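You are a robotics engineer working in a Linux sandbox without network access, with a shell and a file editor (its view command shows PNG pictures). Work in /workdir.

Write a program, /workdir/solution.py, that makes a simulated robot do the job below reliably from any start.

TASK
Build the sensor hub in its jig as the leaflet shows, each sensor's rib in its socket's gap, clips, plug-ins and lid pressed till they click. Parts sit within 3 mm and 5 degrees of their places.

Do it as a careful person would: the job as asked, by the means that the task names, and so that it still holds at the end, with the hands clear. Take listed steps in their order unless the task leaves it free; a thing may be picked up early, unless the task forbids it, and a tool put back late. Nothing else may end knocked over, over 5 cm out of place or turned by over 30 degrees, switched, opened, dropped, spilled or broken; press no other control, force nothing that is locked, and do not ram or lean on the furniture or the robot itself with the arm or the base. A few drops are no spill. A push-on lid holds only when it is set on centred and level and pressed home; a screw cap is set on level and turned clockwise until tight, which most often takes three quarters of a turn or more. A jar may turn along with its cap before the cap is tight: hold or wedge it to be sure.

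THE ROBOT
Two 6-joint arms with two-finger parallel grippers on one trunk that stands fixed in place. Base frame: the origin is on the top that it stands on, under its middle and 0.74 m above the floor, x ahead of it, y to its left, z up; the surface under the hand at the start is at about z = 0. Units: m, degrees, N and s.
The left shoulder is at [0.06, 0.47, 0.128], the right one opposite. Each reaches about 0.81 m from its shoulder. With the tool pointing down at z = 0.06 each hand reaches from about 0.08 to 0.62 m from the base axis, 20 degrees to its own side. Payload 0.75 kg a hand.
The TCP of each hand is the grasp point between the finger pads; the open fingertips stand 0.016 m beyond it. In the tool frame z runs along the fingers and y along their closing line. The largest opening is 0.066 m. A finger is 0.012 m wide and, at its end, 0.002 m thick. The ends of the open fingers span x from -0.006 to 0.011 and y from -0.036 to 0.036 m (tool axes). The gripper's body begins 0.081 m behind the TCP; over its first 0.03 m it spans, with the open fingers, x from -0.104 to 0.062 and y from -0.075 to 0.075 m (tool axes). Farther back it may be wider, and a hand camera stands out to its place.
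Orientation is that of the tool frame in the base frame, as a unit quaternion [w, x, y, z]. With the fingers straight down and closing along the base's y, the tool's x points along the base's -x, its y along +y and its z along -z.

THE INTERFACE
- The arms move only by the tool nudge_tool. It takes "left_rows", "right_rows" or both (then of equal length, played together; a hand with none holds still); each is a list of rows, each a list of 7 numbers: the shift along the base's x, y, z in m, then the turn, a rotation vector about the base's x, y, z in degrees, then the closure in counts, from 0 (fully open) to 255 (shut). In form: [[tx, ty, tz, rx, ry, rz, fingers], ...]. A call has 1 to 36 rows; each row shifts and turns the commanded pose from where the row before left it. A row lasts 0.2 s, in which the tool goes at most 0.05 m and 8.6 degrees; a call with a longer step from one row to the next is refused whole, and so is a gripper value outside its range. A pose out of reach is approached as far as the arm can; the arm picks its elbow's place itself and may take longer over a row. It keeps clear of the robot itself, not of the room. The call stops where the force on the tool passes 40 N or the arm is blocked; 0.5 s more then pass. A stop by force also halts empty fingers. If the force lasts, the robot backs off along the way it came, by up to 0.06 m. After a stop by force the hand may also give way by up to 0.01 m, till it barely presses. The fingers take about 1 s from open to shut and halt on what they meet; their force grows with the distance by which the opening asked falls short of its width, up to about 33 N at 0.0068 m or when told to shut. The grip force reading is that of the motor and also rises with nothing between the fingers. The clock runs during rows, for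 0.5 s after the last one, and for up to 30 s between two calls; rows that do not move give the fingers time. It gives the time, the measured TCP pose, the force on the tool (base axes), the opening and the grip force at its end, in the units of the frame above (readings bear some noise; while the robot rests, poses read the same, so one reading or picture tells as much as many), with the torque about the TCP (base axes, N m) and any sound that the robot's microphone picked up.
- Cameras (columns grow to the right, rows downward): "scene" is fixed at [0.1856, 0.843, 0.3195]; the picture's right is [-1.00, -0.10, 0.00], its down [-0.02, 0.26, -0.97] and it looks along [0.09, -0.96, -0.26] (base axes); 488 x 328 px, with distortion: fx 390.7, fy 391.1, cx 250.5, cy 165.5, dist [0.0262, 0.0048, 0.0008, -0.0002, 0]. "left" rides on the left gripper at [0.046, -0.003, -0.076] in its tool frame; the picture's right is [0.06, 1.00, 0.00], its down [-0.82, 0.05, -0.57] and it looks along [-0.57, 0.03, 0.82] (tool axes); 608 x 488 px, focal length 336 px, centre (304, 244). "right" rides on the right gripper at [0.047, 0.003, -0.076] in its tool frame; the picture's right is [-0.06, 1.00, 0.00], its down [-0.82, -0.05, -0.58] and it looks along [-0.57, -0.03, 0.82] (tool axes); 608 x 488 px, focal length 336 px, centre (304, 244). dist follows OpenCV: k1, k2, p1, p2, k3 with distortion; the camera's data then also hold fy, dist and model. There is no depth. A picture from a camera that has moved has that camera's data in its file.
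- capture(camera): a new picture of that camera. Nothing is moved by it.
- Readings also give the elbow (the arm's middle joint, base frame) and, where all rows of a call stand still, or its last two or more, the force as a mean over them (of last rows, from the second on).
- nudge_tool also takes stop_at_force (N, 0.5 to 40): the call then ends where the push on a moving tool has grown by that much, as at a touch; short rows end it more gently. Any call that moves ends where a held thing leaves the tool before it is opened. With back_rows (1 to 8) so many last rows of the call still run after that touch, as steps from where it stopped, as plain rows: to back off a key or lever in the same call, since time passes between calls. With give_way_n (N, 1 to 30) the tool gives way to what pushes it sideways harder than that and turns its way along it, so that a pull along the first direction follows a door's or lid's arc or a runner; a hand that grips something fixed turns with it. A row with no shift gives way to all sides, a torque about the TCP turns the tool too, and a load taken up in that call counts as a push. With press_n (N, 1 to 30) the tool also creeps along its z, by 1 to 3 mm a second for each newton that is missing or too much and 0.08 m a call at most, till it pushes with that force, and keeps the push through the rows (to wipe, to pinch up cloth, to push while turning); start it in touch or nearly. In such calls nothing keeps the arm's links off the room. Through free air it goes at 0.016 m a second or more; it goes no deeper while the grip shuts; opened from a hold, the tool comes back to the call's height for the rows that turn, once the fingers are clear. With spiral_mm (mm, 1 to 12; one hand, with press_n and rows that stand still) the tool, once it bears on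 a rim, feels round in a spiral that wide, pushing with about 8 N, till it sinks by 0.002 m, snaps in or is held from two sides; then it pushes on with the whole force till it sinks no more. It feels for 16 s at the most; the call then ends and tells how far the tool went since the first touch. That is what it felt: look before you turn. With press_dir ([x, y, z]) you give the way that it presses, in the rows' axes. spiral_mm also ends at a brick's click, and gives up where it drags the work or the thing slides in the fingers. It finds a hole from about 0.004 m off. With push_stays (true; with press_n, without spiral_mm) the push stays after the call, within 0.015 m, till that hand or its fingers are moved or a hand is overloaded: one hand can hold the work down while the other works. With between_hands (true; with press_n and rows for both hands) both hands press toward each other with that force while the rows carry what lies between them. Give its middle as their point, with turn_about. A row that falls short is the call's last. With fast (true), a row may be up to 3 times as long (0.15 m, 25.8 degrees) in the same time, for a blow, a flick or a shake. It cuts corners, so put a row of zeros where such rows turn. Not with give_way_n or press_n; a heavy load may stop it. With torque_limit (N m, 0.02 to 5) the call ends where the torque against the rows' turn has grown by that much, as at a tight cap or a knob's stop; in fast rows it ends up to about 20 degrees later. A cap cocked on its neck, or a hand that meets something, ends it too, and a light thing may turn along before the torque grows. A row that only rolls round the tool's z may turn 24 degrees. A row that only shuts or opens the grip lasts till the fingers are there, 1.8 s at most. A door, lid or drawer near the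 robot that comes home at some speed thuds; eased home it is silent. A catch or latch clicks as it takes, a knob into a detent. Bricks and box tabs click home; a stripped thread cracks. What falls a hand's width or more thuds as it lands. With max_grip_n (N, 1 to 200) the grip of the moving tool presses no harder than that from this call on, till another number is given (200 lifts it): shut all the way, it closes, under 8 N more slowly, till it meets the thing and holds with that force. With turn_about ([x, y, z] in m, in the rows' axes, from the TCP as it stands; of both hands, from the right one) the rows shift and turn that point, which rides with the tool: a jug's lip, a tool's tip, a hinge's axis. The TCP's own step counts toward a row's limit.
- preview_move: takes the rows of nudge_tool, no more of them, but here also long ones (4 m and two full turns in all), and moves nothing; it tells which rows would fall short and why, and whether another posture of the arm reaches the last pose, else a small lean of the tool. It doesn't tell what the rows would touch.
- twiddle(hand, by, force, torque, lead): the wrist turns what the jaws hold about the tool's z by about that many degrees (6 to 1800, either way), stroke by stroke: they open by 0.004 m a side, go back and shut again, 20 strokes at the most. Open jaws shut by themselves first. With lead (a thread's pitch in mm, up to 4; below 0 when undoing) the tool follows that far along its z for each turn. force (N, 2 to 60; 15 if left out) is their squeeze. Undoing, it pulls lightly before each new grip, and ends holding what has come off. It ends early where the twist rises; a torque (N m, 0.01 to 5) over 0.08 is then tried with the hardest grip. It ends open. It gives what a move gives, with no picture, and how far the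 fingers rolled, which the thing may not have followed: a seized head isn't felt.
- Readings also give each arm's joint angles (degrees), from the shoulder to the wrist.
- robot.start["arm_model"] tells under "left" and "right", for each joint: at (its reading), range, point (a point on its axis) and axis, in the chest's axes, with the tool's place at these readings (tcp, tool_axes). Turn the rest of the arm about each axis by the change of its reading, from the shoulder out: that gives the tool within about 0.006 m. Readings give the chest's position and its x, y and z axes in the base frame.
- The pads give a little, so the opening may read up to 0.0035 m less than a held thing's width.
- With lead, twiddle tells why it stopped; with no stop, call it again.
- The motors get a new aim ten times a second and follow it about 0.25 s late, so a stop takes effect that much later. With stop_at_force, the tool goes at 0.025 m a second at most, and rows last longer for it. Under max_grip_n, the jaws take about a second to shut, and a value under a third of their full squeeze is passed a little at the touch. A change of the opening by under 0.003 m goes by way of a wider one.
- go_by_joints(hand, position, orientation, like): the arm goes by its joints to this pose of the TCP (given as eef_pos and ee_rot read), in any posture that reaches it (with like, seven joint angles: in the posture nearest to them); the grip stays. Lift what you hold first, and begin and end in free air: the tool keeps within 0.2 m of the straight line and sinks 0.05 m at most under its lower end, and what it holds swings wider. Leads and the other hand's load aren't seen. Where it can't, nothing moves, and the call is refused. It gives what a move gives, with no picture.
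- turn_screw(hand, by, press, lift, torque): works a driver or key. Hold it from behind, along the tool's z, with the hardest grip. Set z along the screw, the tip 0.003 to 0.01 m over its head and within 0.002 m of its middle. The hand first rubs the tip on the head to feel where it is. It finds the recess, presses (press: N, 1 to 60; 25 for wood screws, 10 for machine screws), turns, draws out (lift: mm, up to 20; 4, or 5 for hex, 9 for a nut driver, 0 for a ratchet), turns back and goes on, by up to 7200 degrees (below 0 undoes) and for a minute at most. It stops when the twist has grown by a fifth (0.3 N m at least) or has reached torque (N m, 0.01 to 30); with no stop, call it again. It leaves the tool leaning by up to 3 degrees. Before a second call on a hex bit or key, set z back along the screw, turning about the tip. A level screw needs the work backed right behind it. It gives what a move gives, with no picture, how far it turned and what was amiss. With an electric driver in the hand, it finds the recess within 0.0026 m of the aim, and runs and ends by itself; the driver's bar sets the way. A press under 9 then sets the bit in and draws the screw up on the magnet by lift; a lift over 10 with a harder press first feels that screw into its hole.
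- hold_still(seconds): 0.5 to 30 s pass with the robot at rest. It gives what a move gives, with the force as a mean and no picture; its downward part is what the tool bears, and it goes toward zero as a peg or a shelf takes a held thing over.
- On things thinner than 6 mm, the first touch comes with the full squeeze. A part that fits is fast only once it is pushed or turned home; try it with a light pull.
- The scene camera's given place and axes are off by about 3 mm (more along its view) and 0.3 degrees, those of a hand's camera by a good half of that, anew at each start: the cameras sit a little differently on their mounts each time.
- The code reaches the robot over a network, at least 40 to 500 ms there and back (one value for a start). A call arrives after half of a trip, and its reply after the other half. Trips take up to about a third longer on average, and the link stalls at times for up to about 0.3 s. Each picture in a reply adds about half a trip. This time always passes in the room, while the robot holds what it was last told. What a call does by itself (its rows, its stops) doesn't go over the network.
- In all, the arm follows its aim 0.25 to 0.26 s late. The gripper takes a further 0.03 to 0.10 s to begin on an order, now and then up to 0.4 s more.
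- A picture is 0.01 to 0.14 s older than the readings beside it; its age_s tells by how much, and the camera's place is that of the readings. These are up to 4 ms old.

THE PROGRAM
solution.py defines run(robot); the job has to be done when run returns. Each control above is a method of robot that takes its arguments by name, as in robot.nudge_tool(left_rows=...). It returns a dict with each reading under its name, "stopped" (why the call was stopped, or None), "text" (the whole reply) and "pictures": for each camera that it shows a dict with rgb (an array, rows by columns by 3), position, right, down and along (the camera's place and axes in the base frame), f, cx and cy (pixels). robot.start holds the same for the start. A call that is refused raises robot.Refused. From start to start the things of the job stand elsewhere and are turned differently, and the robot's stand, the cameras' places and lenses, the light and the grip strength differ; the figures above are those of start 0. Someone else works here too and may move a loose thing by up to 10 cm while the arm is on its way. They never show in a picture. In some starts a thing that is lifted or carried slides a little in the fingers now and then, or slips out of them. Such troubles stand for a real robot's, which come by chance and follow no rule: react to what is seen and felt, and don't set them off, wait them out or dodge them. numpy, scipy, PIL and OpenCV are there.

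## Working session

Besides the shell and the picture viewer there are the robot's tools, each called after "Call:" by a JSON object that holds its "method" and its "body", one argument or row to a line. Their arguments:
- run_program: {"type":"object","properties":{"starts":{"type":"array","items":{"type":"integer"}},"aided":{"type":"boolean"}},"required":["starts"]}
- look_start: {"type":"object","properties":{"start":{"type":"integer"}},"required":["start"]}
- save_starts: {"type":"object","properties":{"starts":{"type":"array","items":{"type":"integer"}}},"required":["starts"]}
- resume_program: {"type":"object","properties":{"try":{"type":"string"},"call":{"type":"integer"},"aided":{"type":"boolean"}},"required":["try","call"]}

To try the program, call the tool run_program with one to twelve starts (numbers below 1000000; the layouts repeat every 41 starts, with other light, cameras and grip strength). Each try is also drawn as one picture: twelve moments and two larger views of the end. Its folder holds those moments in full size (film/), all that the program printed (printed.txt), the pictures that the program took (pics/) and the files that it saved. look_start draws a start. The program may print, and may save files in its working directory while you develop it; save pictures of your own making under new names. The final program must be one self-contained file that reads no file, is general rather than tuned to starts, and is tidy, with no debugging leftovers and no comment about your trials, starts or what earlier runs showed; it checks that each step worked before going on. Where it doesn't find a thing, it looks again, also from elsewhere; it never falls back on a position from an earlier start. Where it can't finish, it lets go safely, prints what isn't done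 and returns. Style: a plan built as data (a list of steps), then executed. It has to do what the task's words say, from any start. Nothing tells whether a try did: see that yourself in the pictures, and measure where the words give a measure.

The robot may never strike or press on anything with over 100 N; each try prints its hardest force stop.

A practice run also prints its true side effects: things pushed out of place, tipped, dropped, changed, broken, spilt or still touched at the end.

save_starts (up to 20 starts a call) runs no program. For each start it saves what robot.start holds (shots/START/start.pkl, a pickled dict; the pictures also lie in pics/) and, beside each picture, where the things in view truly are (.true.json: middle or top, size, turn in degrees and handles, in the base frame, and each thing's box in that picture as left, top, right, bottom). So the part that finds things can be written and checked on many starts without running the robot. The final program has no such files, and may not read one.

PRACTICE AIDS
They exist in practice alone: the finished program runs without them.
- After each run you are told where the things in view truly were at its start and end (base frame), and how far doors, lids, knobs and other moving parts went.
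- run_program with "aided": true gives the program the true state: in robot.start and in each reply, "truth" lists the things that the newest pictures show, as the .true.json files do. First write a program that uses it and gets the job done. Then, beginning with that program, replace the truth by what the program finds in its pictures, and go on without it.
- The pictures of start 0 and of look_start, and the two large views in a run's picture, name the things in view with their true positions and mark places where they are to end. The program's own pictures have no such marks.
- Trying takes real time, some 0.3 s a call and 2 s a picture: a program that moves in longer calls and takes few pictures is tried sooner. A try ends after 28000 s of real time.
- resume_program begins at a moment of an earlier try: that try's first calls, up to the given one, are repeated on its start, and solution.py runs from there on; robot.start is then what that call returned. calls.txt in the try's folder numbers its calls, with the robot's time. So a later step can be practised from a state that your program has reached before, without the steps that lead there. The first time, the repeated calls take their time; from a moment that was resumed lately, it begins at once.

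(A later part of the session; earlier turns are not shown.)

Call:
{"method": "run_program", "body": {
  "starts": [85,84,101,105,110,87,91,109,111,83]
}}

```text
start 85: the program ran to its end; ended at 3295 s after 4368 calls; force stops 0; side effects: none; picture: runs/016_start85/film.png
truly, at the start (base frame, m): hub board middle [0.406, 0.098, 0.012], turned 77.0 degrees; white spacer middle [0.114, 0.238, 0.007], turned -64.0 degrees; white spacer middle [0.311, 0.298, 0.011], turned -83.0 degrees; white spacer middle [0.269, 0.399, 0.011], turned -153.0 degrees; white spacer middle [0.402, 0.392, 0.007], turned -176.0 degrees; yellow board clip middle [0.43, 0.223, 0.007], turned -74.0 degrees; yellow board clip middle [0.131, -0.042, 0.007], turned 120.0 degrees; yellow board clip middle [0.145, 0.118, 0.007], turned 150.0 degrees; flex sensor middle [0.078, -0.157, 0.018], turned -124.0 degrees; flex sensor middle [0.391, -0.298, 0.018], turned 85.0 degrees; flex sensor middle [0.324, -0.271, 0.018], turned -3.0 degrees; blue relay middle [0.287, -0.379, 0.012], turned -34.0 degrees; blue relay middle [0.481, -0.022, 0.012], turned 132.0 degrees; green terminal block middle [0.041, -0.352, 0.01], turned 41.0 degrees; red fuse middle [0.414, -0.029, 0.002], turned -88.0 degrees; hub lid middle [0.405, -0.175, 0.033], turned -90.0 degrees
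truly, at the end (base frame, m): hub board middle [0.245, 0.05, 0.039], turned -90.0 degrees; yellow board clip middle [0.281, 0.106, 0.036], turned -134.0 degrees; yellow board clip middle [0.281, -0.006, 0.036], turned 54.0 degrees; yellow board clip middle [0.209, 0.004, 0.036], turned 149.0 degrees; yellow board clip middle [0.209, 0.106, 0.036], turned 165.0 degrees; flex sensor middle [0.078, -0.157, 0.018], turned -124.0 degrees; flex sensor middle [0.391, -0.298, 0.018], turned 85.0 degrees; flex sensor middle [0.324, -0.271, 0.018], turned -3.0 degrees; blue relay middle [0.277, 0.08, 0.041], turned -89.0 degrees; blue relay middle [0.277, 0.02, 0.042], turned 90.0 degrees; green terminal block middle [0.041, -0.352, 0.01], turned 41.0 degrees; red fuse middle [0.214, 0.032, 0.039], turned 91.0 degrees; hub lid middle [0.435, -0.174, 0.033], turned -91.0 degrees; spacer tray middle [0.273, 0.367, 0.005], turned -94.0 degrees; plug-in tray middle [0.24, -0.215, 0.005], turned -90.0 degrees
Trying again: the fingers did not close on the spacer
Trying again: there is no way to grasp the block
Trying again: there is no way to grasp the block
Trying again: there is no way to grasp the block
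Trying again: there is no way to grasp the block
Trying again: there is no way to grasp the block
Trying again: there is no way to grasp the block
Trying again: there is no way to grasp the block
Trying again: there is no way to grasp the block
Stopped: the block could not be fitted. Not fitted: block, sensor, sensor, sensor, sensor, lid

start 84: the program ran to its end; ended at 1000 s after 567 calls; force stops 0; side effects: none; picture: runs/016_start84/film.png
truly, at the start (base frame, m): hub board middle [0.45, 0.16, 0.012], turned -90.0 degrees; white spacer middle [0.298, 0.272, 0.011], turned -17.0 degrees; white spacer middle [0.54, 0.252, 0.007], turned 161.0 degrees; white spacer middle [0.153, 0.328, 0.007], turned -46.0 degrees; yellow board clip middle [0.487, 0.042, 0.007], turned 157.0 degrees; yellow board clip middle [0.412, 0.017, 0.007], turned -44.0 degrees; yellow board clip middle [0.065, 0.025, 0.007], turned -169.0 degrees; yellow board clip middle [0.134, 0.138, 0.007], turned 66.0 degrees; flex sensor middle [0.171, -0.418, 0.022], turned -174.0 degrees; flex sensor middle [0.351, -0.342, 0.018], turned 150.0 degrees; flex sensor middle [0.265, -0.25, 0.022], turned -102.0 degrees; flex sensor middle [0.244, -0.311, 0.022], turned 8.0 degrees; blue relay middle [0.487, -0.009, 0.012], turned 72.0 degrees; blue relay middle [0.436, -0.139, 0.012], turned -154.0 degrees; green terminal block middle [0.542, -0.302, 0.01], turned -37.0 degrees; red fuse middle [0.382, -0.064, 0.007], turned 63.0 degrees
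truly, at the end (base frame, m): hub board middle [0.294, -0.05, 0.039], turned -90.0 degrees; yellow board clip middle [0.258, -0.096, 0.036], turned 125.0 degrees; yellow board clip middle [0.33, 0.006, 0.036], turned -78.0 degrees; yellow board clip middle [0.33, -0.106, 0.036], turned -105.0 degrees; yellow board clip middle [0.258, 0.006, 0.036], turned 94.0 degrees; flex sensor middle [0.171, -0.418, 0.022], turned -174.0 degrees; flex sensor middle [0.351, -0.342, 0.018], turned 150.0 degrees; flex sensor middle [0.265, -0.25, 0.022], turned -102.0 degrees; flex sensor middle [0.244, -0.311, 0.022], turned 8.0 degrees; blue relay middle [0.487, -0.009, 0.012], turned 72.0 degrees; blue relay middle [0.326, -0.02, 0.041], turned -90.0 degrees; green terminal block middle [0.542, -0.302, 0.01], turned -37.0 degrees; red fuse middle [0.382, -0.064, 0.007], turned 63.0 degrees; hub lid middle [0.455, -0.275, 0.033], turned -90.0 degrees; plug-in tray middle [0.228, -0.328, 0.005], turned -99.0 degrees; spacer tray middle [0.31, 0.239, 0.005], turned -93.0 degrees
Trying again: the spacer is not where it was
Trying again: the relay is not where it was
Trying again: the relay is not where it was
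Trying again: the relay is not where it was
Trying again: the relay is not where it was
Trying again: the relay is not where it was
Trying again: the relay is not where it was
Trying again: the relay is not where it was
Trying again: the relay is not where it was
Stopped: the relay could not be fitted. Not fitted: relay, fuse, block, sensor, sensor, sensor, sensor, lid

start 101: the program ran to its end; ended at 1761 s after 1182 calls; force stops 2, the hardest at 42 N; side effects: none; picture: runs/016_start101/film.png
truly, at the start (base frame, m): hub board middle [0.601, 0.267, 0.012], turned 162.0 degrees; white spacer middle [0.331, 0.309, 0.011], turned 57.0 degrees; yellow board clip middle [0.448, 0.154, 0.007], turned 123.0 degrees; flex sensor middle [0.302, -0.347, 0.022], turned 62.0 degrees; flex sensor middle [0.457, 0.048, 0.018], turned -111.0 degrees; flex sensor middle [0.14, -0.282, 0.018], turned -130.0 degrees; flex sensor middle [0.221, -0.427, 0.018], turned -7.0 degrees; blue relay middle [0.469, -0.014, 0.012], turned 121.0 degrees; blue relay middle [0.425, -0.148, 0.012], turned 26.0 degrees; green terminal block middle [0.051, -0.114, 0.01], turned -9.0 degrees; red fuse middle [0.147, -0.132, 0.002], turned 30.0 degrees; hub lid middle [0.443, -0.276, 0.033], turned -84.0 degrees; spacer tray middle [0.287, 0.251, 0.005], turned -91.0 degrees; hub base middle [0.295, 0.0, 0.023], turned -90.0 degrees; plug-in tray middle [0.29, -0.265, 0.005], turned -90.0 degrees; hub leaflet middle [0.647, -0.046, 0.133], turned -94.0 degrees
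truly, at the end (base frame, m): hub board middle [0.294, -0.001, 0.039], turned -90.0 degrees; yellow board clip middle [0.33, -0.056, 0.036], turned -16.0 degrees; flex sensor middle [0.292, -0.014, 0.047], turned -90.0 degrees; flex sensor middle [0.29, 0.023, 0.051], turned -88.0 degrees; flex sensor middle [0.292, -0.04, 0.047], turned -90.0 degrees; blue relay middle [0.326, -0.031, 0.041], turned 89.0 degrees; blue relay middle [0.326, 0.029, 0.041], turned 91.0 degrees; green terminal block middle [0.262, 0.019, 0.038], turned -90.0 degrees; red fuse middle [0.262, -0.019, 0.038], turned 91.0 degrees; hub lid middle [0.294, 0.0, 0.047], turned -90.0 degrees; plug-in tray middle [0.29, -0.265, 0.005], turned -90.0 degrees; spacer tray middle [0.287, 0.251, 0.005], turned -91.0 degrees
Trying again: the clip will not go in
Trying again: the sensor will not go in
Trying again: the sensor will not go in
The hub is built.

start 105: the program ran to its end; ended at 1499 s after 1066 calls; force stops 0; side effects: none; picture: runs/016_start105/film.png
truly, at the start (base frame, m): hub board middle [0.412, 0.276, 0.012], turned 3.0 degrees; white spacer middle [0.255, 0.321, 0.011], turned -29.0 degrees; white spacer middle [0.417, 0.049, 0.007], turned 41.0 degrees; white spacer middle [0.125, 0.132, 0.007], turned -150.0 degrees; yellow board clip middle [0.47, 0.153, 0.007], turned -94.0 degrees; yellow board clip middle [0.289, 0.178, 0.011], turned 165.0 degrees; yellow board clip middle [0.365, 0.081, 0.007], turned 148.0 degrees; yellow board clip middle [0.34, 0.395, 0.007], turned -111.0 degrees; flex sensor middle [0.336, -0.22, 0.018], turned -98.0 degrees; flex sensor middle [0.221, -0.304, 0.022], turned 57.0 degrees; flex sensor middle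 [0.251, -0.364, 0.022], turned -14.0 degrees; flex sensor middle [0.366, 0.043, 0.018], turned -25.0 degrees; blue relay middle [0.135, -0.37, 0.016], turned -105.0 degrees; green terminal block middle [0.075, -0.065, 0.01], turned -86.0 degrees; red fuse middle [0.416, -0.083, 0.002], turned 171.0 degrees; hub lid middle [0.455, -0.28, 0.033], turned 13.0 degrees
truly, at the end (base frame, m): hub board middle [0.246, 0.0, 0.039], turned -90.0 degrees; yellow board clip middle [0.281, -0.056, 0.036], turned -135.0 degrees; yellow board clip middle [0.209, -0.046, 0.036], turned 148.0 degrees; flex sensor middle [0.244, -0.013, 0.047], turned -90.0 degrees; flex sensor middle [0.244, 0.039, 0.047], turned -89.0 degrees; flex sensor middle [0.244, -0.039, 0.047], turned -90.0 degrees; flex sensor middle [0.244, 0.013, 0.047], turned -91.0 degrees; blue relay middle [0.278, 0.03, 0.041], turned 91.0 degrees; blue relay middle [0.278, -0.03, 0.041], turned -90.0 degrees; green terminal block middle [0.214, 0.02, 0.038], turned 90.0 degrees; red fuse middle [0.214, -0.018, 0.039], turned -90.0 degrees; hub lid middle [0.245, 0.0, 0.047], turned 90.0 degrees; plug-in tray middle [0.204, -0.282, 0.005], turned -97.0 degrees; spacer tray middle [0.24, 0.265, 0.005], turned -90.0 degrees
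Trying again: the sensor will not go in
The hub is built.

start 110: the program ran to its end; ended at 1692 s after 1120 calls; force stops 0; side effects: none; picture: runs/016_start110/film.png
truly, at the start (base frame, m): hub board middle [0.502, 0.348, 0.012], turned 47.0 degrees; white spacer middle [0.445, 0.174, 0.007], turned 88.0 degrees; white spacer middle [0.504, 0.007, 0.007], turned 51.0 degrees; white spacer middle [0.445, 0.074, 0.007], turned -87.0 degrees; yellow board clip middle [0.256, 0.191, 0.011], turned -172.0 degrees; flex sensor middle [0.457, -0.043, 0.018], turned -42.0 degrees; flex sensor middle [0.319, -0.163, 0.022], turned -137.0 degrees; flex sensor middle [0.434, -0.087, 0.018], turned 155.0 degrees; flex sensor middle [0.097, -0.024, 0.018], turned -41.0 degrees; blue relay middle [0.172, -0.085, 0.012], turned -11.0 degrees; blue relay middle [0.227, -0.426, 0.012], turned 145.0 degrees; green terminal block middle [0.417, -0.374, 0.01], turned -89.0 degrees; red fuse middle [0.286, -0.136, 0.002], turned -13.0 degrees; hub lid middle [0.449, -0.222, 0.033], turned -93.0 degrees; hub base middle [0.295, 0.0, 0.023], turned -90.0 degrees; spacer tray middle [0.29, 0.265, 0.005], turned -90.0 degrees
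truly, at the end (base frame, m): hub board middle [0.294, 0.001, 0.039], turned -90.0 degrees; yellow board clip middle [0.259, -0.046, 0.036], turned -168.0 degrees; yellow board clip middle [0.331, -0.056, 0.036], turned 91.0 degrees; flex sensor middle [0.293, -0.038, 0.047], turned -90.0 degrees; flex sensor middle [0.293, -0.012, 0.047], turned -90.0 degrees; flex sensor middle [0.293, 0.014, 0.047], turned -91.0 degrees; blue relay middle [0.326, -0.029, 0.041], turned -90.0 degrees; red fuse middle [0.262, -0.017, 0.038], turned -91.0 degrees; hub lid middle [0.295, 0.0, 0.047], turned -90.0 degrees; plug-in tray middle [0.29, -0.265, 0.005], turned -90.0 degrees; spacer tray middle [0.29, 0.265, 0.005], turned -90.0 degrees
Trying again: the spacer is not where it was
Trying again: the fingers do not get round the relay
Trying again: the sensor will not go in
Trying again: the fingers do not get round the sensor
The hub is built.

start 87: the program ran to its end; ended at 616 s after 324 calls; force stops 9, the hardest at 65 N; side effects: hub board is still touched; picture: runs/016_start87/film.png
truly, at the start (base frame, m): hub board middle [0.053, -0.319, 0.012], turned -108.0 degrees; white spacer middle [0.25, -0.434, 0.007], turned 22.0 degrees; white spacer middle [0.099, -0.098, 0.007], turned 102.0 degrees; white spacer middle [0.208, -0.359, 0.011], turned 137.0 degrees; white spacer middle [0.042, -0.126, 0.007], turned -125.0 degrees; yellow board clip middle [0.207, -0.161, 0.011], turned 48.0 degrees; yellow board clip middle [0.075, -0.218, 0.007], turned -168.0 degrees; yellow board clip middle [0.237, -0.387, 0.007], turned 123.0 degrees; yellow board clip middle [0.255, -0.222, 0.011], turned -125.0 degrees; flex sensor middle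 [0.228, 0.356, 0.022], turned 35.0 degrees; flex sensor middle [0.082, 0.101, 0.018], turned -92.0 degrees; flex sensor middle [0.313, 0.437, 0.018], turned -177.0 degrees; flex sensor middle [0.104, 0.33, 0.018], turned 124.0 degrees; blue relay middle [0.223, 0.176, 0.016], turned -91.0 degrees; blue relay middle [0.329, 0.033, 0.012], turned 78.0 degrees; green terminal block middle [0.355, 0.092, 0.01], turned 127.0 degrees
truly, at the end (base frame, m): hub board middle [0.305, -0.439, 0.21], turned -180.0 degrees; white spacer middle [0.242, 0.047, 0.021], turned 20.0 degrees; white spacer middle [0.242, -0.056, 0.021], turned 9.0 degrees; yellow board clip middle [0.075, -0.218, 0.007], turned -168.0 degrees; yellow board clip middle [0.237, -0.387, 0.007], turned 123.0 degrees; flex sensor middle [0.228, 0.356, 0.022], turned 35.0 degrees; flex sensor middle [0.313, 0.437, 0.018], turned -177.0 degrees; flex sensor middle [0.104, 0.33, 0.018], turned 124.0 degrees; blue relay middle [0.223, 0.176, 0.016], turned -91.0 degrees; blue relay middle [0.329, 0.033, 0.012], turned 78.0 degrees; green terminal block middle [0.355, 0.092, 0.01], turned 127.0 degrees; hub lid middle [0.017, 0.218, 0.033], turned 93.0 degrees; plug-in tray middle [0.222, 0.274, 0.005], turned 90.0 degrees; spacer tray middle [0.212, -0.256, 0.005], turned 94.0 degrees
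Trying again: stopped in row 3 (right hand): the force on the tool passed its limit at 40 N (the readings are from after the stop); the commanded pose is now the measured one
Trying again: stopped in row 10 (right hand): the force on the tool passed its limit at 47 N (the readings are from after the stop); the commanded pose is now the measured one
Trying again: stopped in row 24 (right hand): the force on the tool passed its limit at 48 N (the readings are from after the stop); the commanded pose is now the measured one
Trying again: stopped in row 24 (right hand): the force on the tool passed its limit at 46 N (the readings are from after the stop); the commanded pose is now the measured one
Trying again: stopped in row 24 (right hand): the force on the tool passed its limit at 46 N (the readings are from after the stop); the commanded pose is now the measured one
Trying again: stopped in row 24 (right hand): the force on the tool passed its limit at 65 N (the readings are from after the stop); the commanded pose is now the measured one
Trying again: stopped in row 24 (right hand): the force on the tool passed its limit at 47 N (the readings are from after the stop); the commanded pose is now the measured one
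Trying again: stopped in row 24 (right hand): the force on the tool passed its limit at 47 N (the readings are from after the stop); the commanded pose is now the measured one
Stopped: the board could not be fitted. Not fitted: board, clip, clip, clip, clip, relay, relay, fuse, block, sensor, sensor, sensor, sensor, lid
While withdrawing: stopped in row 24 (right hand): the force on the tool passed its limit at 46 N (the readings are from after the stop); the commanded pose is now the measured one

start 91: the program ran to its end; ended at 1583 s after 1364 calls; force stops 0; side effects: none; picture: runs/016_start91/film.png
truly, at the start (base frame, m): hub board middle [0.411, 0.046, 0.012], turned -110.0 degrees; white spacer middle [0.106, -0.002, 0.007], turned 169.0 degrees; white spacer middle [0.3, 0.296, 0.011], turned -5.0 degrees; white spacer middle [0.077, 0.255, 0.007], turned -137.0 degrees; white spacer middle [0.144, -0.097, 0.006], turned 95.0 degrees; yellow board clip middle [0.127, 0.324, 0.007], turned -48.0 degrees; yellow board clip middle [0.426, 0.268, 0.007], turned 61.0 degrees; yellow board clip middle [0.362, 0.228, 0.007], turned -122.0 degrees; flex sensor middle [0.219, -0.492, 0.018], turned 138.0 degrees; flex sensor middle [0.234, -0.246, 0.022], turned 5.0 degrees; flex sensor middle [0.02, -0.259, 0.018], turned -80.0 degrees; flex sensor middle [0.053, -0.181, 0.018], turned -79.0 degrees; blue relay middle [0.228, -0.213, 0.016], turned -10.0 degrees; blue relay middle [0.432, -0.113, 0.012], turned -105.0 degrees; green terminal block middle [0.254, -0.396, 0.014], turned -102.0 degrees; red fuse middle [0.397, -0.204, 0.002], turned -151.0 degrees
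truly, at the end (base frame, m): hub board middle [0.245, -0.049, 0.039], turned -90.0 degrees; yellow board clip middle [0.281, -0.106, 0.036], turned 114.0 degrees; yellow board clip middle [0.28, 0.006, 0.036], turned 70.0 degrees; yellow board clip middle [0.208, 0.006, 0.036], turned 33.0 degrees; yellow board clip middle [0.209, -0.096, 0.036], turned -162.0 degrees; hub lid middle [0.245, -0.05, 0.047], turned -90.0 degrees; plug-in tray middle [0.24, -0.315, 0.005], turned -90.0 degrees; spacer tray middle [0.225, 0.228, 0.005], turned -101.0 degrees
Trying again: the fingers did not close on the spacer
The hub is built.

start 109: the program ran to its end; ended at 1313 s after 1032 calls; force stops 0; side effects: none; picture: runs/016_start109/film.png
truly, at the start (base frame, m): hub board middle [0.462, 0.057, 0.012], turned 44.0 degrees; white spacer middle [0.241, 0.379, 0.011], turned 180.0 degrees; white spacer middle [0.326, 0.322, 0.011], turned 32.0 degrees; white spacer middle [0.182, -0.01, 0.007], turned 178.0 degrees; yellow board clip middle [0.066, 0.056, 0.007], turned -120.0 degrees; yellow board clip middle [0.344, 0.448, 0.007], turned 8.0 degrees; yellow board clip middle [0.481, 0.188, 0.007], turned 70.0 degrees; yellow board clip middle [0.429, 0.252, 0.007], turned 115.0 degrees; flex sensor middle [0.144, -0.017, 0.018], turned 105.0 degrees; flex sensor middle [0.299, -0.346, 0.022], turned -72.0 degrees; flex sensor middle [0.098, -0.078, 0.018], turned -137.0 degrees; flex sensor middle [0.422, -0.371, 0.018], turned -19.0 degrees; blue relay middle [0.472, -0.317, 0.012], turned -95.0 degrees; blue relay middle [0.182, -0.109, 0.012], turned 131.0 degrees; green terminal block middle [0.207, -0.441, 0.01], turned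 -169.0 degrees; red fuse middle [0.41, -0.316, 0.002], turned -153.0 degrees
truly, at the end (base frame, m): hub board middle [0.294, -0.001, 0.039], turned -90.0 degrees; yellow board clip middle [0.331, -0.056, 0.036], turned -34.0 degrees; yellow board clip middle [0.259, 0.056, 0.036], turned -56.0 degrees; yellow board clip middle [0.331, 0.056, 0.036], turned 23.0 degrees; yellow board clip middle [0.259, -0.046, 0.036], turned -170.0 degrees; hub lid middle [0.295, 0.0, 0.047], turned -90.0 degrees; spacer tray middle [0.279, 0.277, 0.005], turned -89.0 degrees; plug-in tray middle [0.29, -0.265, 0.005], turned -90.0 degrees
The hub is built.

start 111: the program ran to its end; ended at 3039 s after 1869 calls; force stops 0; side effects: none; picture: runs/016_start111/film.png
truly, at the start (base frame, m): hub board middle [0.46, 0.134, 0.012], turned 69.0 degrees; white spacer middle [0.232, 0.203, 0.011], turned -21.0 degrees; white spacer middle [0.175, 0.123, 0.007], turned -135.0 degrees; white spacer middle [0.572, 0.303, 0.007], turned -92.0 degrees; white spacer middle [0.309, 0.372, 0.011], turned -156.0 degrees; yellow board clip middle [0.406, 0.376, 0.007], turned 157.0 degrees; yellow board clip middle [0.303, 0.265, 0.011], turned -165.0 degrees; yellow board clip middle [0.484, 0.247, 0.007], turned 96.0 degrees; yellow board clip middle [0.175, 0.225, 0.007], turned -157.0 degrees; flex sensor middle [0.156, -0.074, 0.018], turned 168.0 degrees; flex sensor middle [0.257, -0.18, 0.022], turned -111.0 degrees; flex sensor middle [0.185, -0.159, 0.018], turned -5.0 degrees; flex sensor middle [0.293, -0.348, 0.022], turned -177.0 degrees; blue relay middle [0.188, -0.24, 0.008], turned -59.0 degrees; blue relay middle [0.373, -0.215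, 0.012], turned 157.0 degrees; green terminal block middle [0.462, -0.014, 0.01], turned -14.0 degrees
truly, at the end (base frame, m): hub board middle [0.295, -0.001, 0.039], turned -90.0 degrees; yellow board clip middle [0.331, -0.056, 0.036], turned 69.0 degrees; yellow board clip middle [0.259, -0.046, 0.036], turned -166.0 degrees; yellow board clip middle [0.331, 0.056, 0.036], turned 19.0 degrees; yellow board clip middle [0.259, 0.056, 0.036], turned -165.0 degrees; flex sensor middle [0.293, 0.038, 0.047], turned -90.0 degrees; flex sensor middle [0.293, 0.012, 0.047], turned -91.0 degrees; blue relay middle [0.327, -0.031, 0.041], turned 91.0 degrees; blue relay middle [0.327, 0.029, 0.041], turned -90.0 degrees; green terminal block middle [0.263, 0.019, 0.038], turned -91.0 degrees; red fuse middle [0.262, -0.019, 0.04], turned -90.0 degrees; hub lid middle [0.295, 0.0, 0.047], turned -90.0 degrees; spacer tray middle [0.283, 0.276, 0.005], turned -81.0 degrees; plug-in tray middle [0.29, -0.265, 0.005], turned -90.0 degrees
Trying again: the fingers did not close on the spacer
Trying again: the spacer is not where it was
Trying again: the relay will not go in
Trying again: the relay will not go in
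Trying again: the relay will not go in
Trying again: the relay will not go in
Trying again: the relay will not go in
Trying again: the relay is not where it was
Trying again: the fuse will not go in
Trying again: the sensor will not go in
The hub is built.

start 83: the program ran to its end; ended at 1615 s after 1540 calls; force stops 0; side effects: none; picture: runs/016_start83/film.png
truly, at the start (base frame, m): hub board middle [0.416, 0.145, 0.012], turned -97.0 degrees; white spacer middle [0.374, 0.032, 0.007], turned -80.0 degrees; white spacer middle [0.418, 0.283, 0.007], turned -11.0 degrees; yellow board clip middle [0.362, -0.063, 0.007], turned -134.0 degrees; yellow board clip middle [0.111, -0.097, 0.007], turned -101.0 degrees; yellow board clip middle [0.315, 0.363, 0.007], turned 125.0 degrees; flex sensor middle [0.415, -0.049, 0.018], turned 157.0 degrees; flex sensor middle [0.454, -0.002, 0.018], turned -53.0 degrees; flex sensor middle [0.268, -0.489, 0.018], turned 0.0 degrees; flex sensor middle [0.083, -0.171, 0.018], turned -88.0 degrees; blue relay middle [0.486, -0.325, 0.012], turned -65.0 degrees; blue relay middle [0.074, -0.118, 0.012], turned 94.0 degrees; green terminal block middle [0.038, -0.213, 0.01], turned 20.0 degrees; red fuse middle [0.316, -0.401, 0.008], turned 82.0 degrees; hub lid middle [0.407, -0.199, 0.033], turned 73.0 degrees; hub base middle [0.245, -0.05, 0.023], turned -90.0 degrees
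truly, at the end (base frame, m): hub board middle [0.244, -0.05, 0.039], turned -90.0 degrees; yellow board clip middle [0.208, -0.096, 0.036], turned -139.0 degrees; yellow board clip middle [0.28, -0.106, 0.036], turned -107.0 degrees; flex sensor middle [0.243, -0.089, 0.047], turned -91.0 degrees; flex sensor middle [0.243, -0.063, 0.047], turned -90.0 degrees; blue relay middle [0.276, -0.079, 0.041], turned 90.0 degrees; red fuse middle [0.212, -0.067, 0.038], turned -89.0 degrees; hub lid middle [0.245, -0.05, 0.047], turned 90.0 degrees; plug-in tray middle [0.24, -0.315, 0.005], turned -90.0 degrees; spacer tray middle [0.24, 0.215, 0.005], turned -90.0 degrees
Trying again: the spacer is not where it was
The hub is built.
```

```bash
cd /workdir; sort -k3 -n /tmp/mem.txt | tail -1; python3 dev/brief.py 016 | cut -c1-900
```

```text
Mem:            3984        2762         607          13         847        1221
== 016_start101
296 clip L D 0.7 13 [0 -0] g11.9 SLID0.787[2.0 0.1 7.3] | e[-0.9 1.5 6.9] d[-0.7 1.5 3.0] p1.6 SNAP p0.7 => 0.798 [-0.1 0.3 0.5
329 clip L D 1.3 13 [-10 -10] g11.8 SLID0.717[-4.2 0.8 -11.6] | e[1.4 -1.0 6.7] d[1.7 -1.2 6.7] p6.5 p-1.6 p-2.2 p-2.2 p-2.4 p-2.4 | e[-0.1 -0.5 6.3] d[1.1 -2.0 6.0] p5.7 p-1.9 p-2.7 p-2.8 p-3.0 | e[-0.2 -1.3 6.3] d[0.7 -2.8 5.7] p4.1 p1.4 p-2.7 p-3.0 | e[-0.4 0.2 5.3] d[0.5 -0.4 3.6] p-1.5 p-2.8 p-3.0 | e[0.3 -0.1 7.0] d[0.5 0.3 4.5] p-0.3 p-1.7 p-2.7 p-2.9 p-3.0 | e[-0.7 -0.7 6.3] d[-0.0 -1.3 6.1] p5.8 p-1.5 p-2.5 p-2.9 p-3.0 | e[0.3 -0.7 6.2] d[1.0 -2.7 3.2] p0.7 p-2.7 p-3.0 | e[0.1 -0.0 5.8] d[-0.7 -0.0 0.7] p-1.9 p-3.0 SETBACK the clip will not go in SLID0.775[2.8 0.4 17.3] clip L D 1.3 13 [-10 -10] g11.8 SLID0.811[0.9 -3.5 0.1] | e[-1.0 -0.4 4.4] d[-0.4 -1.0 4.1] SNAP p3.2 => 0.786 [-0.5 0.3 0.3
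488 relay R D 0.4 15 [10 10] g13.9 SLID0.772[2.7 3.4 2.7] | d[0.0 1.7 6.4] p6.1 p6.0 | d[0.6 -1.0 5.4] p5.0 p4.1 SNAP p0.9 => 0.948 [0.4 -2.1 0.0
667 sensor R D 1.2 10 [0 -0] g8.9 SLID0.612[0.1 0.3 -15.4] SLID0.517[0.1 0.6 0.3] SLID0.487[-13.0 -0.8 -5.1] | d[-1.7 -6.7 6.2] p6.1 p2.3 p2.0 p1.7 p1.7 p1.7 SLID0.578[-13.2 -3.5 -9.0] SLID0.551[-0.8 0.4 -0.5] | d[-10.3 -25.2 -2.1] p-2.3 p-2.3 p-2.4 p-2.4 p-2.6 STOP SLID0.581[0.5 -0.1 -4.0] | d[-11.9 -30.5 -0.2] p-0.5 p-1.2 p-1.2 p-1.4 p-1.6 p-1.5 SLID0.595[-3.0 -0.1 -1.3] SLID0.561[-0.8 0.1 -0.9] | d[-10.9 -28.9 -2.7] p-3.2 SLID0.557[1.7 -1.5 1.1] SLID0.55[1.8 -1.8 1.9] SLID0.544[0.4 1.1 2.1] | d[-14.1 -29.0 -2.3] p-2.4 p-3.3 SLID0.641[3.0 0.0 7.2] SLID0.599[-2.3 -0.3 -4.7] SLID0.598[2.6 -0.1 4.6] | d[-6.2 -18.1 3.5] p3.5 p3.2 p3.0 p2.7 p2.6 p2.5 SLID0.668[-3.3 -0.3 -6.2] SLID0.588[-1.2 -0.0 -1.6] SLID0.611[3.3 0.2 6.1] | d[-7.3 -19.8 0.9] p0.6 p0.5 p0.3 p0.1 p-0.0 p-0.5 SLID0.568[-5.2 -1.6 -7.9] SLID0.574[1.3 -0.4 1.4] SLID0.547[-2.0 -0.6 -2.1] | d[-10.7 -29.3 0.3] p0.3 STOP p0.3 p0.4 
935 sensor R D 1.6 10 [-10 -10] g8.9 SLID0.738[-13.4 -3.0 -21.6] POP | d[3.4 -1.5 6.1] p2.5 p2.1 p0.0 p-1.2 p-2.2 p-2.5 POP | d[2.1 -0.3 7.1] p1.6 p-0.5 p-1.5 p-2.9 p-3.2 SLID0.752[1.2 -3.3 -0.7] SLID0.736[5.8 -0.4 8.5] | d[-1.4 3.7 7.9] p7.7 p7.6 SLID0.713[-2.6 -0.0 -6.2] | d[-0.0 2.8 5.4] p5.1 p5.0 | d[0.5 2.1 5.1] p4.7 p4.5 | d[0.6 1.3 5.0] p4.7 p4.4 | d[0.9 1.2 5.2] p4.8 p4.8 | d[0.2 1.2 4.1] p3.8 p3.5 SETBACK the sensor will not go in SLID0.51[4.8 0.4 4.5] sensor L D 1.7 10 [10 10] g8.8 | d[0.7 -0.4 2.3] SNAP p-0.2 => 0.705 [0.0 -0.2 -0.0
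1117 sensor R D 1.8 10 [-10 -10] g10.8 SLID0.526[-0.8 -0.7 -1.7] SLID0.566[-0.0 -1.8 -1.4] | SNAP d[0.3 -0.2 2.7] => 0.819 [-0.1 -1.5 -0.
1155 lid R D 0.3 34.3 [-0 -0] g33.4 SLID0.922[0.2 4.6 -0.3] | d[-0.2 1.0 1.3] p1.3 p1.2 SNAP p0.2 => 0.921 [-0.4 0.6 -0.6
  plain:  sp sp sp sp bo cl cl re fu bl se
== 016_start105
557 sensor L D 0.7 20 [0 0] g18.9 | d[0.2 -2.8 3.7] p3.6 p3.4 | d[-0.6 -0.6 2.4] p1.1 p1.0 p0.9 p0.8 p0.8 p0.7 | d[0.7 -0.8 3.1] p2.7 p2.4 p0.1 p0.0 p0.0 p-0.0 | d[0.7 -0.8 2.5] p1.6 p0.0 p-0.0 p-0.0 p-0.1 p-0.1 | d[1.0 -2.1 2.8] p2.5 p2.4 p2.3 p2.0 p1.8 p1.6 | d[0.0 -0.5 1.8] p1.1 p-0.2 p-0.3 p-0.4 p-0.4 p-0.5 | d[0.7 -2.2 3.0] p2.8 p2.6 p2.5 p2.2 p2.1 p2.1 | d[0.8 -0.7 2.4] p1.5 p-0.2 p-0.3 p-0.4 p-0.5 p-0.5 SETBACK the sensor will not go in sensor R D 0.7 20 [-0 -0] g18.9 | d[0.2 -0.3 2.5] SNAP p-0.1 => 0.699 [-0.2 -0.1 0.2
770 sensor L D 1.2 10 [-0 0] g8.9 | d[-0.4 0.1 1.4] p0.7 p0.7 p0.6 p0.6 p0.5 p0.5 | d[0.9 -0.6 1.4] p0.2 p0.2 SNAP p0.1 POP => 0.757 [-0.0 -0.3 0.0 sensor L D 1.2 10 [-0 0] g8.9 p-1.2 p-1.2 p-1.3 p-1.2 | d[0.1 -0.9 2.7] SNAP p-1.1 => 0.759 [-0.1 0.0 -0.0
865 sensor R D 1.2 10 [-0 -0] g8.9 | d[-0.2 0.3 1.9] p0.6 p0.4 p0.2 p0.1 p0.0 p0.0 | d[0.1 -0.0 2.0] p0.6 p0.3 p0.1 p0.1 p0.0 p0.0 | d[0.3 -0.1 2.7] p0.4 p0.2 p0.0 p0.0 p-0.0 p-0.1 | d[-0.0 -1.1 1.0] p0.7 p0.6 p0.4 p0.4 p0.3 p0.2 | d[0.2 -0.3 1.4] p0.2 p0.2 p0.2 p0.1 p0.0 p-0.0 | d[0.4 -0.1 1.3] p0.0 p-0.1 p-0.2 p-0.3 SNAP p-0.4 POP => 0.757 [-0.2 0.4 0.0 sensor L D 1.2 10 [0 0] g8.9 SNAP p-1.1 => 0.8 [-0.1 -0.2 -0.1
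  plain:  sp sp sp sp bo cl cl cl cl re re fu bl se li
== 016_start109
631 block R D 1.2 14.1 [-10 -10] g12.9 ARR[-1.6 2.3 11.1] | d[-0.9 -1.1 0.5] p0.3 p0.3 p0.3 p0.4 p0.2 p0.2 | SNAP d[0.3 0.0 0.7] => 0.764 [-0.1 0.0 0.1
  plain:  sp sp sp sp bo cl cl cl cl re re fu se se se se li
== 016_start110
74 spacer L D 0.7 12.7 [0 -0] SETBACK the spacer is not where it was spacer L D 0.7 12.7 [-0 -0] g11.8 | e[0.1 -0.4 18.1] d[0.1 -0.7 0.4] => 0.858 [0.0 -0.4 0.1
450 relay L D 0.4 15 [-0 0] SETBACK the fingers do not get round the relay relay R D 0.5 15 [10 10] g13.8 | d[1.0 0.4 5.8] p3.9 p3.4 SNAP p-0.1 => 0.875 [0.0 -0.2 -0.0
589 fuse R 11.2 19 [2 2] g18.2 fuse R D 7.0 19 [-38 50] g18.2 SLID0.898[-0.8 -0.1 -7.9] | d[0.6 0.4 4.6] p3.7 SNAP p-0.1 => 0.855 [0.3 -0.1 0.1
667 sensor R D 0.9 20 [0 0] g18.9 | d[0.3 -0.5 2.5] p2.5 p2.4 p2.2 p2.1 p2.1 p2.1 | d[-1.2 -0.8 0.9] p1.0 p0.9 p0.9 p0.9 p0.9 p0.8 | d[-1.0 0.1 2.4] p2.3 p2.2 p2.0 p1.9 p1.9 p1.8 | d[0.3 0.3 2.8] p1.1 p0.7 p0.6 p0.6 p0.4 p0.5 | d[-1.2 0.3 1.1] p1.0 p0.9 p0.8 p0.9 p0.8 p0.9 | d[0. -0.7 0.4] p0.6 p0.6 p0.5 p0.4 p0.4 p0.5 | d[-1.3 0.1 3.0] p2.8 p2.6 p2.6 p2.2 p2.1 p2.1 | d[0.0 0.8 3.8] p0.9 p0.9 p0.8 p0.8 p0.7 p0.7 SETBACK the sensor will not go in sensor R D 0.9 20 [0 0] g18.9 | d[0.3 -0.0 4.3] p0.8 SNAP p0.4 POP => 0.819 [-0.0 -0.3 0.5 sensor L D 0.7 20 [-0 -0] g18.9 p-0.6 p-0.5 p-0.6 p-0.5 | d[-0.3 0.5 1.8] p1.4 p1.4 p1.3 p1.0 p1.0 p0.9 | d[-0.3 -0.3 1.0] p0.0 p-0.0 p-0.0 SNAP p-0.1 POP => 0.787 [0.4 0.1 -0.1 sensor L D 0.7 20 [0 -0] g18.9 SNAP p-1.6 => 0.746 [0.3 -0.0 0.0
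948 sensor L D 1.3 10 [0 0] g9 | d[-0.2 0.9 1.0] p0.9 p0.8 p0.8 p0.7 p0.6 p0.6 | d[-0.1 -0.0 1.1] p0.5 p0.5 p0.4 SNAP p0.4 POP => 0.746 [0.3 -0.4 0.1 sensor L D 1.2 10 [0 0] g9 SNAP p-1.4 => 0.76 [-0.0 -0.0 -0.1
1045 sensor L D 2.9 10 [20 20] SETBACK the fingers do not get round the sensor sensor L D 2.9 10 [20 20] g9 | d[0.5 0.7 2.1] SNAP p0.9 => 0.727 [0.0 -0.1 0.1
  plain:  sp sp sp bo cl cl cl cl re bl se li
== 016_start111
154 spacer L D 1.3 12.7 [0 -0] g14.7 SETBACK the fingers did not close on the spacer spacer L D 1.4 12.7 [0 -0] SETBACK the spacer is not where it was spacer L D 1.4 12.7 [-0 -0] g11.4 | e[-1.1 1.6 17.6] d[-0.9 1.2 1.9] p1.0 => 0.842 [-0.4 0.1 -0.0
378 clip L D 0.8 13 [-0 -0] g11.7 ARR[-4.7 -0.2 -10.8] | e[0.3 -0.8 7.9] p5.1 d[0.4 0.0 1.8] p1.4 SNAP p0.5 => 0.805 [-0.0 0.2 0.8
471 relay R 9.8 20 [-0 -0] g18.9 SLID0.87[1.8 -0.4 -15.3] relay R D 7.5 20 [-40 50] g18.9 SLID0.888[-0.5 4.8 10.5] | d[0.8 2.7 4.6] p4.4 p3.9 p3.7 p3.6 p3.5 p3.4 | d[-0.0 -0.6 4.9] p4.6 p4.5 p4.2 p4.1 p3.9 p2.7 SLID0.887[-0.4 -3.3 -0.9] | d[1.3 1.4 5.2] p5.0 p5.0 | d[1.5 0.4 5.3] p5.2 p5.0 | d[0.1 -0.3 5.3] p5.1 p4.7 p4.7 p4.4 p4.2 p3.5 | d[1.4 1.1 5.5] p5.5 p5.4 | d[0.7 0.2 5.8] p5.6 p5.2 | d[2.0 0.1 -0.0] p-0.6 p-0.9 p-1.1 p-1.3 p-1.4 p-1.6 SETBACK the relay will not go in SLID0.86[1.6 -5.0 -0.9] relay R D 7.5 20 [-40 50] g18.9 SLID0.759[2.2 -0.2 9.3] | d[0.9 0.8 4.5] p-0.7 p-2.2 p-2.3 p-2.5 p-2.9 p-3.0 | d[-0.4 -0.1 2.5] p-1.6 p-1.9 p-2.0 p-2.2 p-2.3 p-2.5 | d[0.5 -0.4 1.1] p-1.5 p-2.1 p-2.4 p-2.6 p-2.6 p-2.8 | d[0.0 0.0 3.1] p-1.7 p-2.1 p-2.2 p-2.3 p-2.5 p-2.7 | d[0.6 0.6 3.0] p-2.8 p-3.3 | d[-0.3 0.1 0.2] p-1.4 p-1.7 p-2.0 p-2.0 p-2.3 p-2.6 | d[1.0 -0.9 4.3] p3.8 p3.7 p-1.8 p-2.6 p-
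1205 fuse R 3.0 25.2 [-8 -8] g20.7 fuse R D 7.0 19 [48 -40] g17.7 SLID0.911[4.9 -0.2 13.6] | d[1.2 0.1 2.0] p-0.5 p-1.0 p-1.4 p-1.4 p-2.2 p-2.3 | d[0.8 -0.1 2.1] p-0.6 p-0.9 p-1.0 p-1.2 p-1.4 p-1.9 | d[-0.4 0.6 5.4] p5.3 p5.0 p4.9 p-1.0 p-1.1 p-1.7 | d[0.5 0.1 2.5] p-0.4 p-1.1 p-1.3 p-1.4 p-1.6 p-1.7 | d[1.0 -0.0 -0.1] p-1.4 p-1.5 p-1.6 p-1.8 p-2.0 p-2.3 | d[0.1 0.7 2.7] p-0.3 p-0.7 p-1.2 p-1.3 p-1.3 p-1.4 | d[0.2 0.8 5.3] p5.3 p5.0 p-1.0 p-1.8 p-1.7 p-2.2 | d[0.7 -0.3 2.6] p-0.4 p-1.1 p-1.2 p-1.2 p-1.5 p-3.8 SETBACK the fuse will not go in fuse R D 7.0 19 [48 -40] g18 SLID0.895[3.8 1.3 12.4] | d[-0.9 -0.7 3.2] p3.0 p2.9 p2.8 p2.6 p-4.7 | d[-0.4 0.2 2.1] p1.9 p1.8 p1.7 p1.5 p-5.0 | d[-1.4 0.6 2.0] p0.7 SNAP p-2.4 => 0.673 [0.3 0.3 -0.0
1471 sensor R D 0.8 20 [-0 0] g18.9 | d[-1.7 -0.7 -0.5] p-1.5 p-1.7 p-1.7 p-1.8 SNAP p-1.8 POP => 0.704 [-0.4 -0.4 -0.2 sensor L D 0.7 20 [0 -0] SNAP g18.9 => 0.781 [0.5 -0.1 0.0
1542 sensor R D 1.2 10 [-0 -0] g9 | d[-0.3 -0.4 1.5] p1.3 p1.3 p1.1 p1.1 p1.0 p0.9 | d[0.6 2.1 3.2] p1.5 p1.5 p1.3 p1.2 p1.2 p1.1 | d[0.1 0.5 1.4] p1.4 p1.3 p1.2 p1.2 p1.0 p0.9 | d[-0.1 0.1 1.7] p1.6 p1.5 p1.4 p1.3 p1.3 p1.3 | d[-0.0 -0.0 2.7] p1.2 p1.0 p0.9 p0.9 p0.8 p0.8 | d[0.4 0.6 1.3] p1.2 p1.1 p1.0 p0.9 p0.9 p0.7 | d[0.3 -1.2 4.0] p3.8 p3.7 | d[-0.1 -0.6 1.3] p1.0 p1.0 p0.9 p0.9 p0.8 p0.9 SETBACK the sensor will not go in sensor R D 1.2 10 [-0 -0] g8.7 | d[1.2 -0.0 3.1] SNAP p0.8 POP => 0.865 [-0.0 0.3 -0.3 sensor R D 1.2 10 [-0 -0] g8.7 SNAP p-1.2 POP SNAP => 0.767 [-0.1 0.0 -0.1
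  plain:  sp sp sp bo cl cl cl re bl se se li
== 016_start83
511 spacer L D 2.9 12.7 [-20 -20] SETBACK the spacer is not where it was spacer L D 2.9 12.7 [-20 -20] g11.5 | e[0.1 -0.1 20.4] d[0.2 -0.4 3.6] p2.2 p-0.1 => 0.977 [0.1 0.7 0.2
1367 sensor R D 1.2 10 [-0 -0] g8.7 | d[0.4 2.3 4.6] p4.3 p4.1 | d[1.4 3.2 4.4] p4.3 p4.2 | d[-0.3 -0.3 1.6] SNAP p0.4 => 0.828 [-0.2 -1.6 -0.2
  plain:  sp sp sp bo cl cl cl cl re re fu bl se se se li
== 016_start84
107 spacer L D 0.7 12.7 [-0 -0] SETBACK the spacer is not where it was spacer L D 0.7 12.7 [-0 -0] g11.8 | e[-0.2 -0.1 18.0] d[-0.4 0.1 0.8] => 0.897 [-0.2 0.2 0.3
371 clip L D 2.2 13 [-20 -20] g12.1 SLID0.795[-3.3 0.3 -8.9] | e[-0.0 -0.1 7.2] d[1.2 -0.3 4.7] p-0.8 p-2.1 p-2.4 p-2.6 p-3.6 SLID0.919[3.7 -1.2 3.5] | e[-0.4 0.0 4.6] d[-0.2 -0.1 1.7] SNAP p-0.4 => 0.926 [-0.0 0.0 0.2
477 relay R D 1.3 15 [-20 -20] SETBACK the relay is not where it was relay R D 1.3 15 [-20 -20] SETBACK the relay is not where it was relay R D 1.3 15 [-20 -20] SETBACK the relay is not where it was relay R D 1.3 15 [-20 -20] SETBACK the relay is not where it was relay R D 1.3 15 [-20 -20] SETBACK the relay is not where it was relay R D 1.3 15 [-20 -20] SETBACK the relay is not where it was relay R D 1.3 15 [-20 -20] SETBACK the relay is not where it was relay R D 1.3 15 [-20 -20] SETBACK the relay is not where it was
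  plain:  sp sp sp bo cl cl cl re
== 016_start85
191 spacer L D 1.4 12.7 [0 -0] g14.7 SETBACK the fingers did not close on the spacer spacer L D 1.8 12.7 [-0 -0] g12 | e[0.3 0.4 16.8] d[0.0 0.9 -0.0] => 0.884 [0.0 0.0 0.3
389 clip L D 1.7 13 [-0 0] clip L D 1.2 13 [-10 -10] g14.5 SLID0.839[1.1 5.8 3.5] | e[-0.0 -0.2 2.3] d[0.2 -0.2 1.5] SNAP p0.3 => 0.744 [-0.1 0.1 0.6
579 SETBACK there is no way to grasp the block SETBACK there is no way to grasp the block SETBACK there is no way to grasp the block SETBACK there is no way to grasp the block SETBACK there is no way to grasp the block SETBACK there is no way to grasp the block SETBACK there is no way to grasp the block SETBACK there is no way to grasp the block
  plain:  sp sp sp bo cl cl cl re re fu
== 016_start87
275 board R D 1.8 16 [-20 -20] g14.8 SLID0.266[0.1 -0.2 0.0] STOP SETBACK stopped in row 3 (right hand): the force on the tool passed it STOP SETBACK stopped in row 10 (right hand): the force on the tool passed i STOP SETBACK stopped in row 24 (right hand): the force on the tool passed i STOP SETBACK stopped in row 24 (right hand): the force on the tool passed i STOP SETBACK stopped in row 24 (right hand): the force on the tool passed i STOP SETBACK stopped in row 24 (right hand): the force on the tool passed i STOP SETBACK stopped in row 24 (right hand): the force on the tool passed i STOP SETBACK stopped in row 24 (right hand): the force on the tool passed i
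320 STOP
  plain:  sp sp sp sp
== 016_start91
252 spacer L D 3.4 12.7 [-10 -10] g14.7 SETBACK the fingers did not close on the spacer spacer L D 3.2 12.7 [-20 -20] g11.5 | e[0.0 0.1 19.4] d[0.9 -0.4 2.3] p0.2 => 0.993 [0.4 -0.4 0.2
  plain:  sp sp sp bo cl cl cl cl re re fu bl se se se2 se li
```

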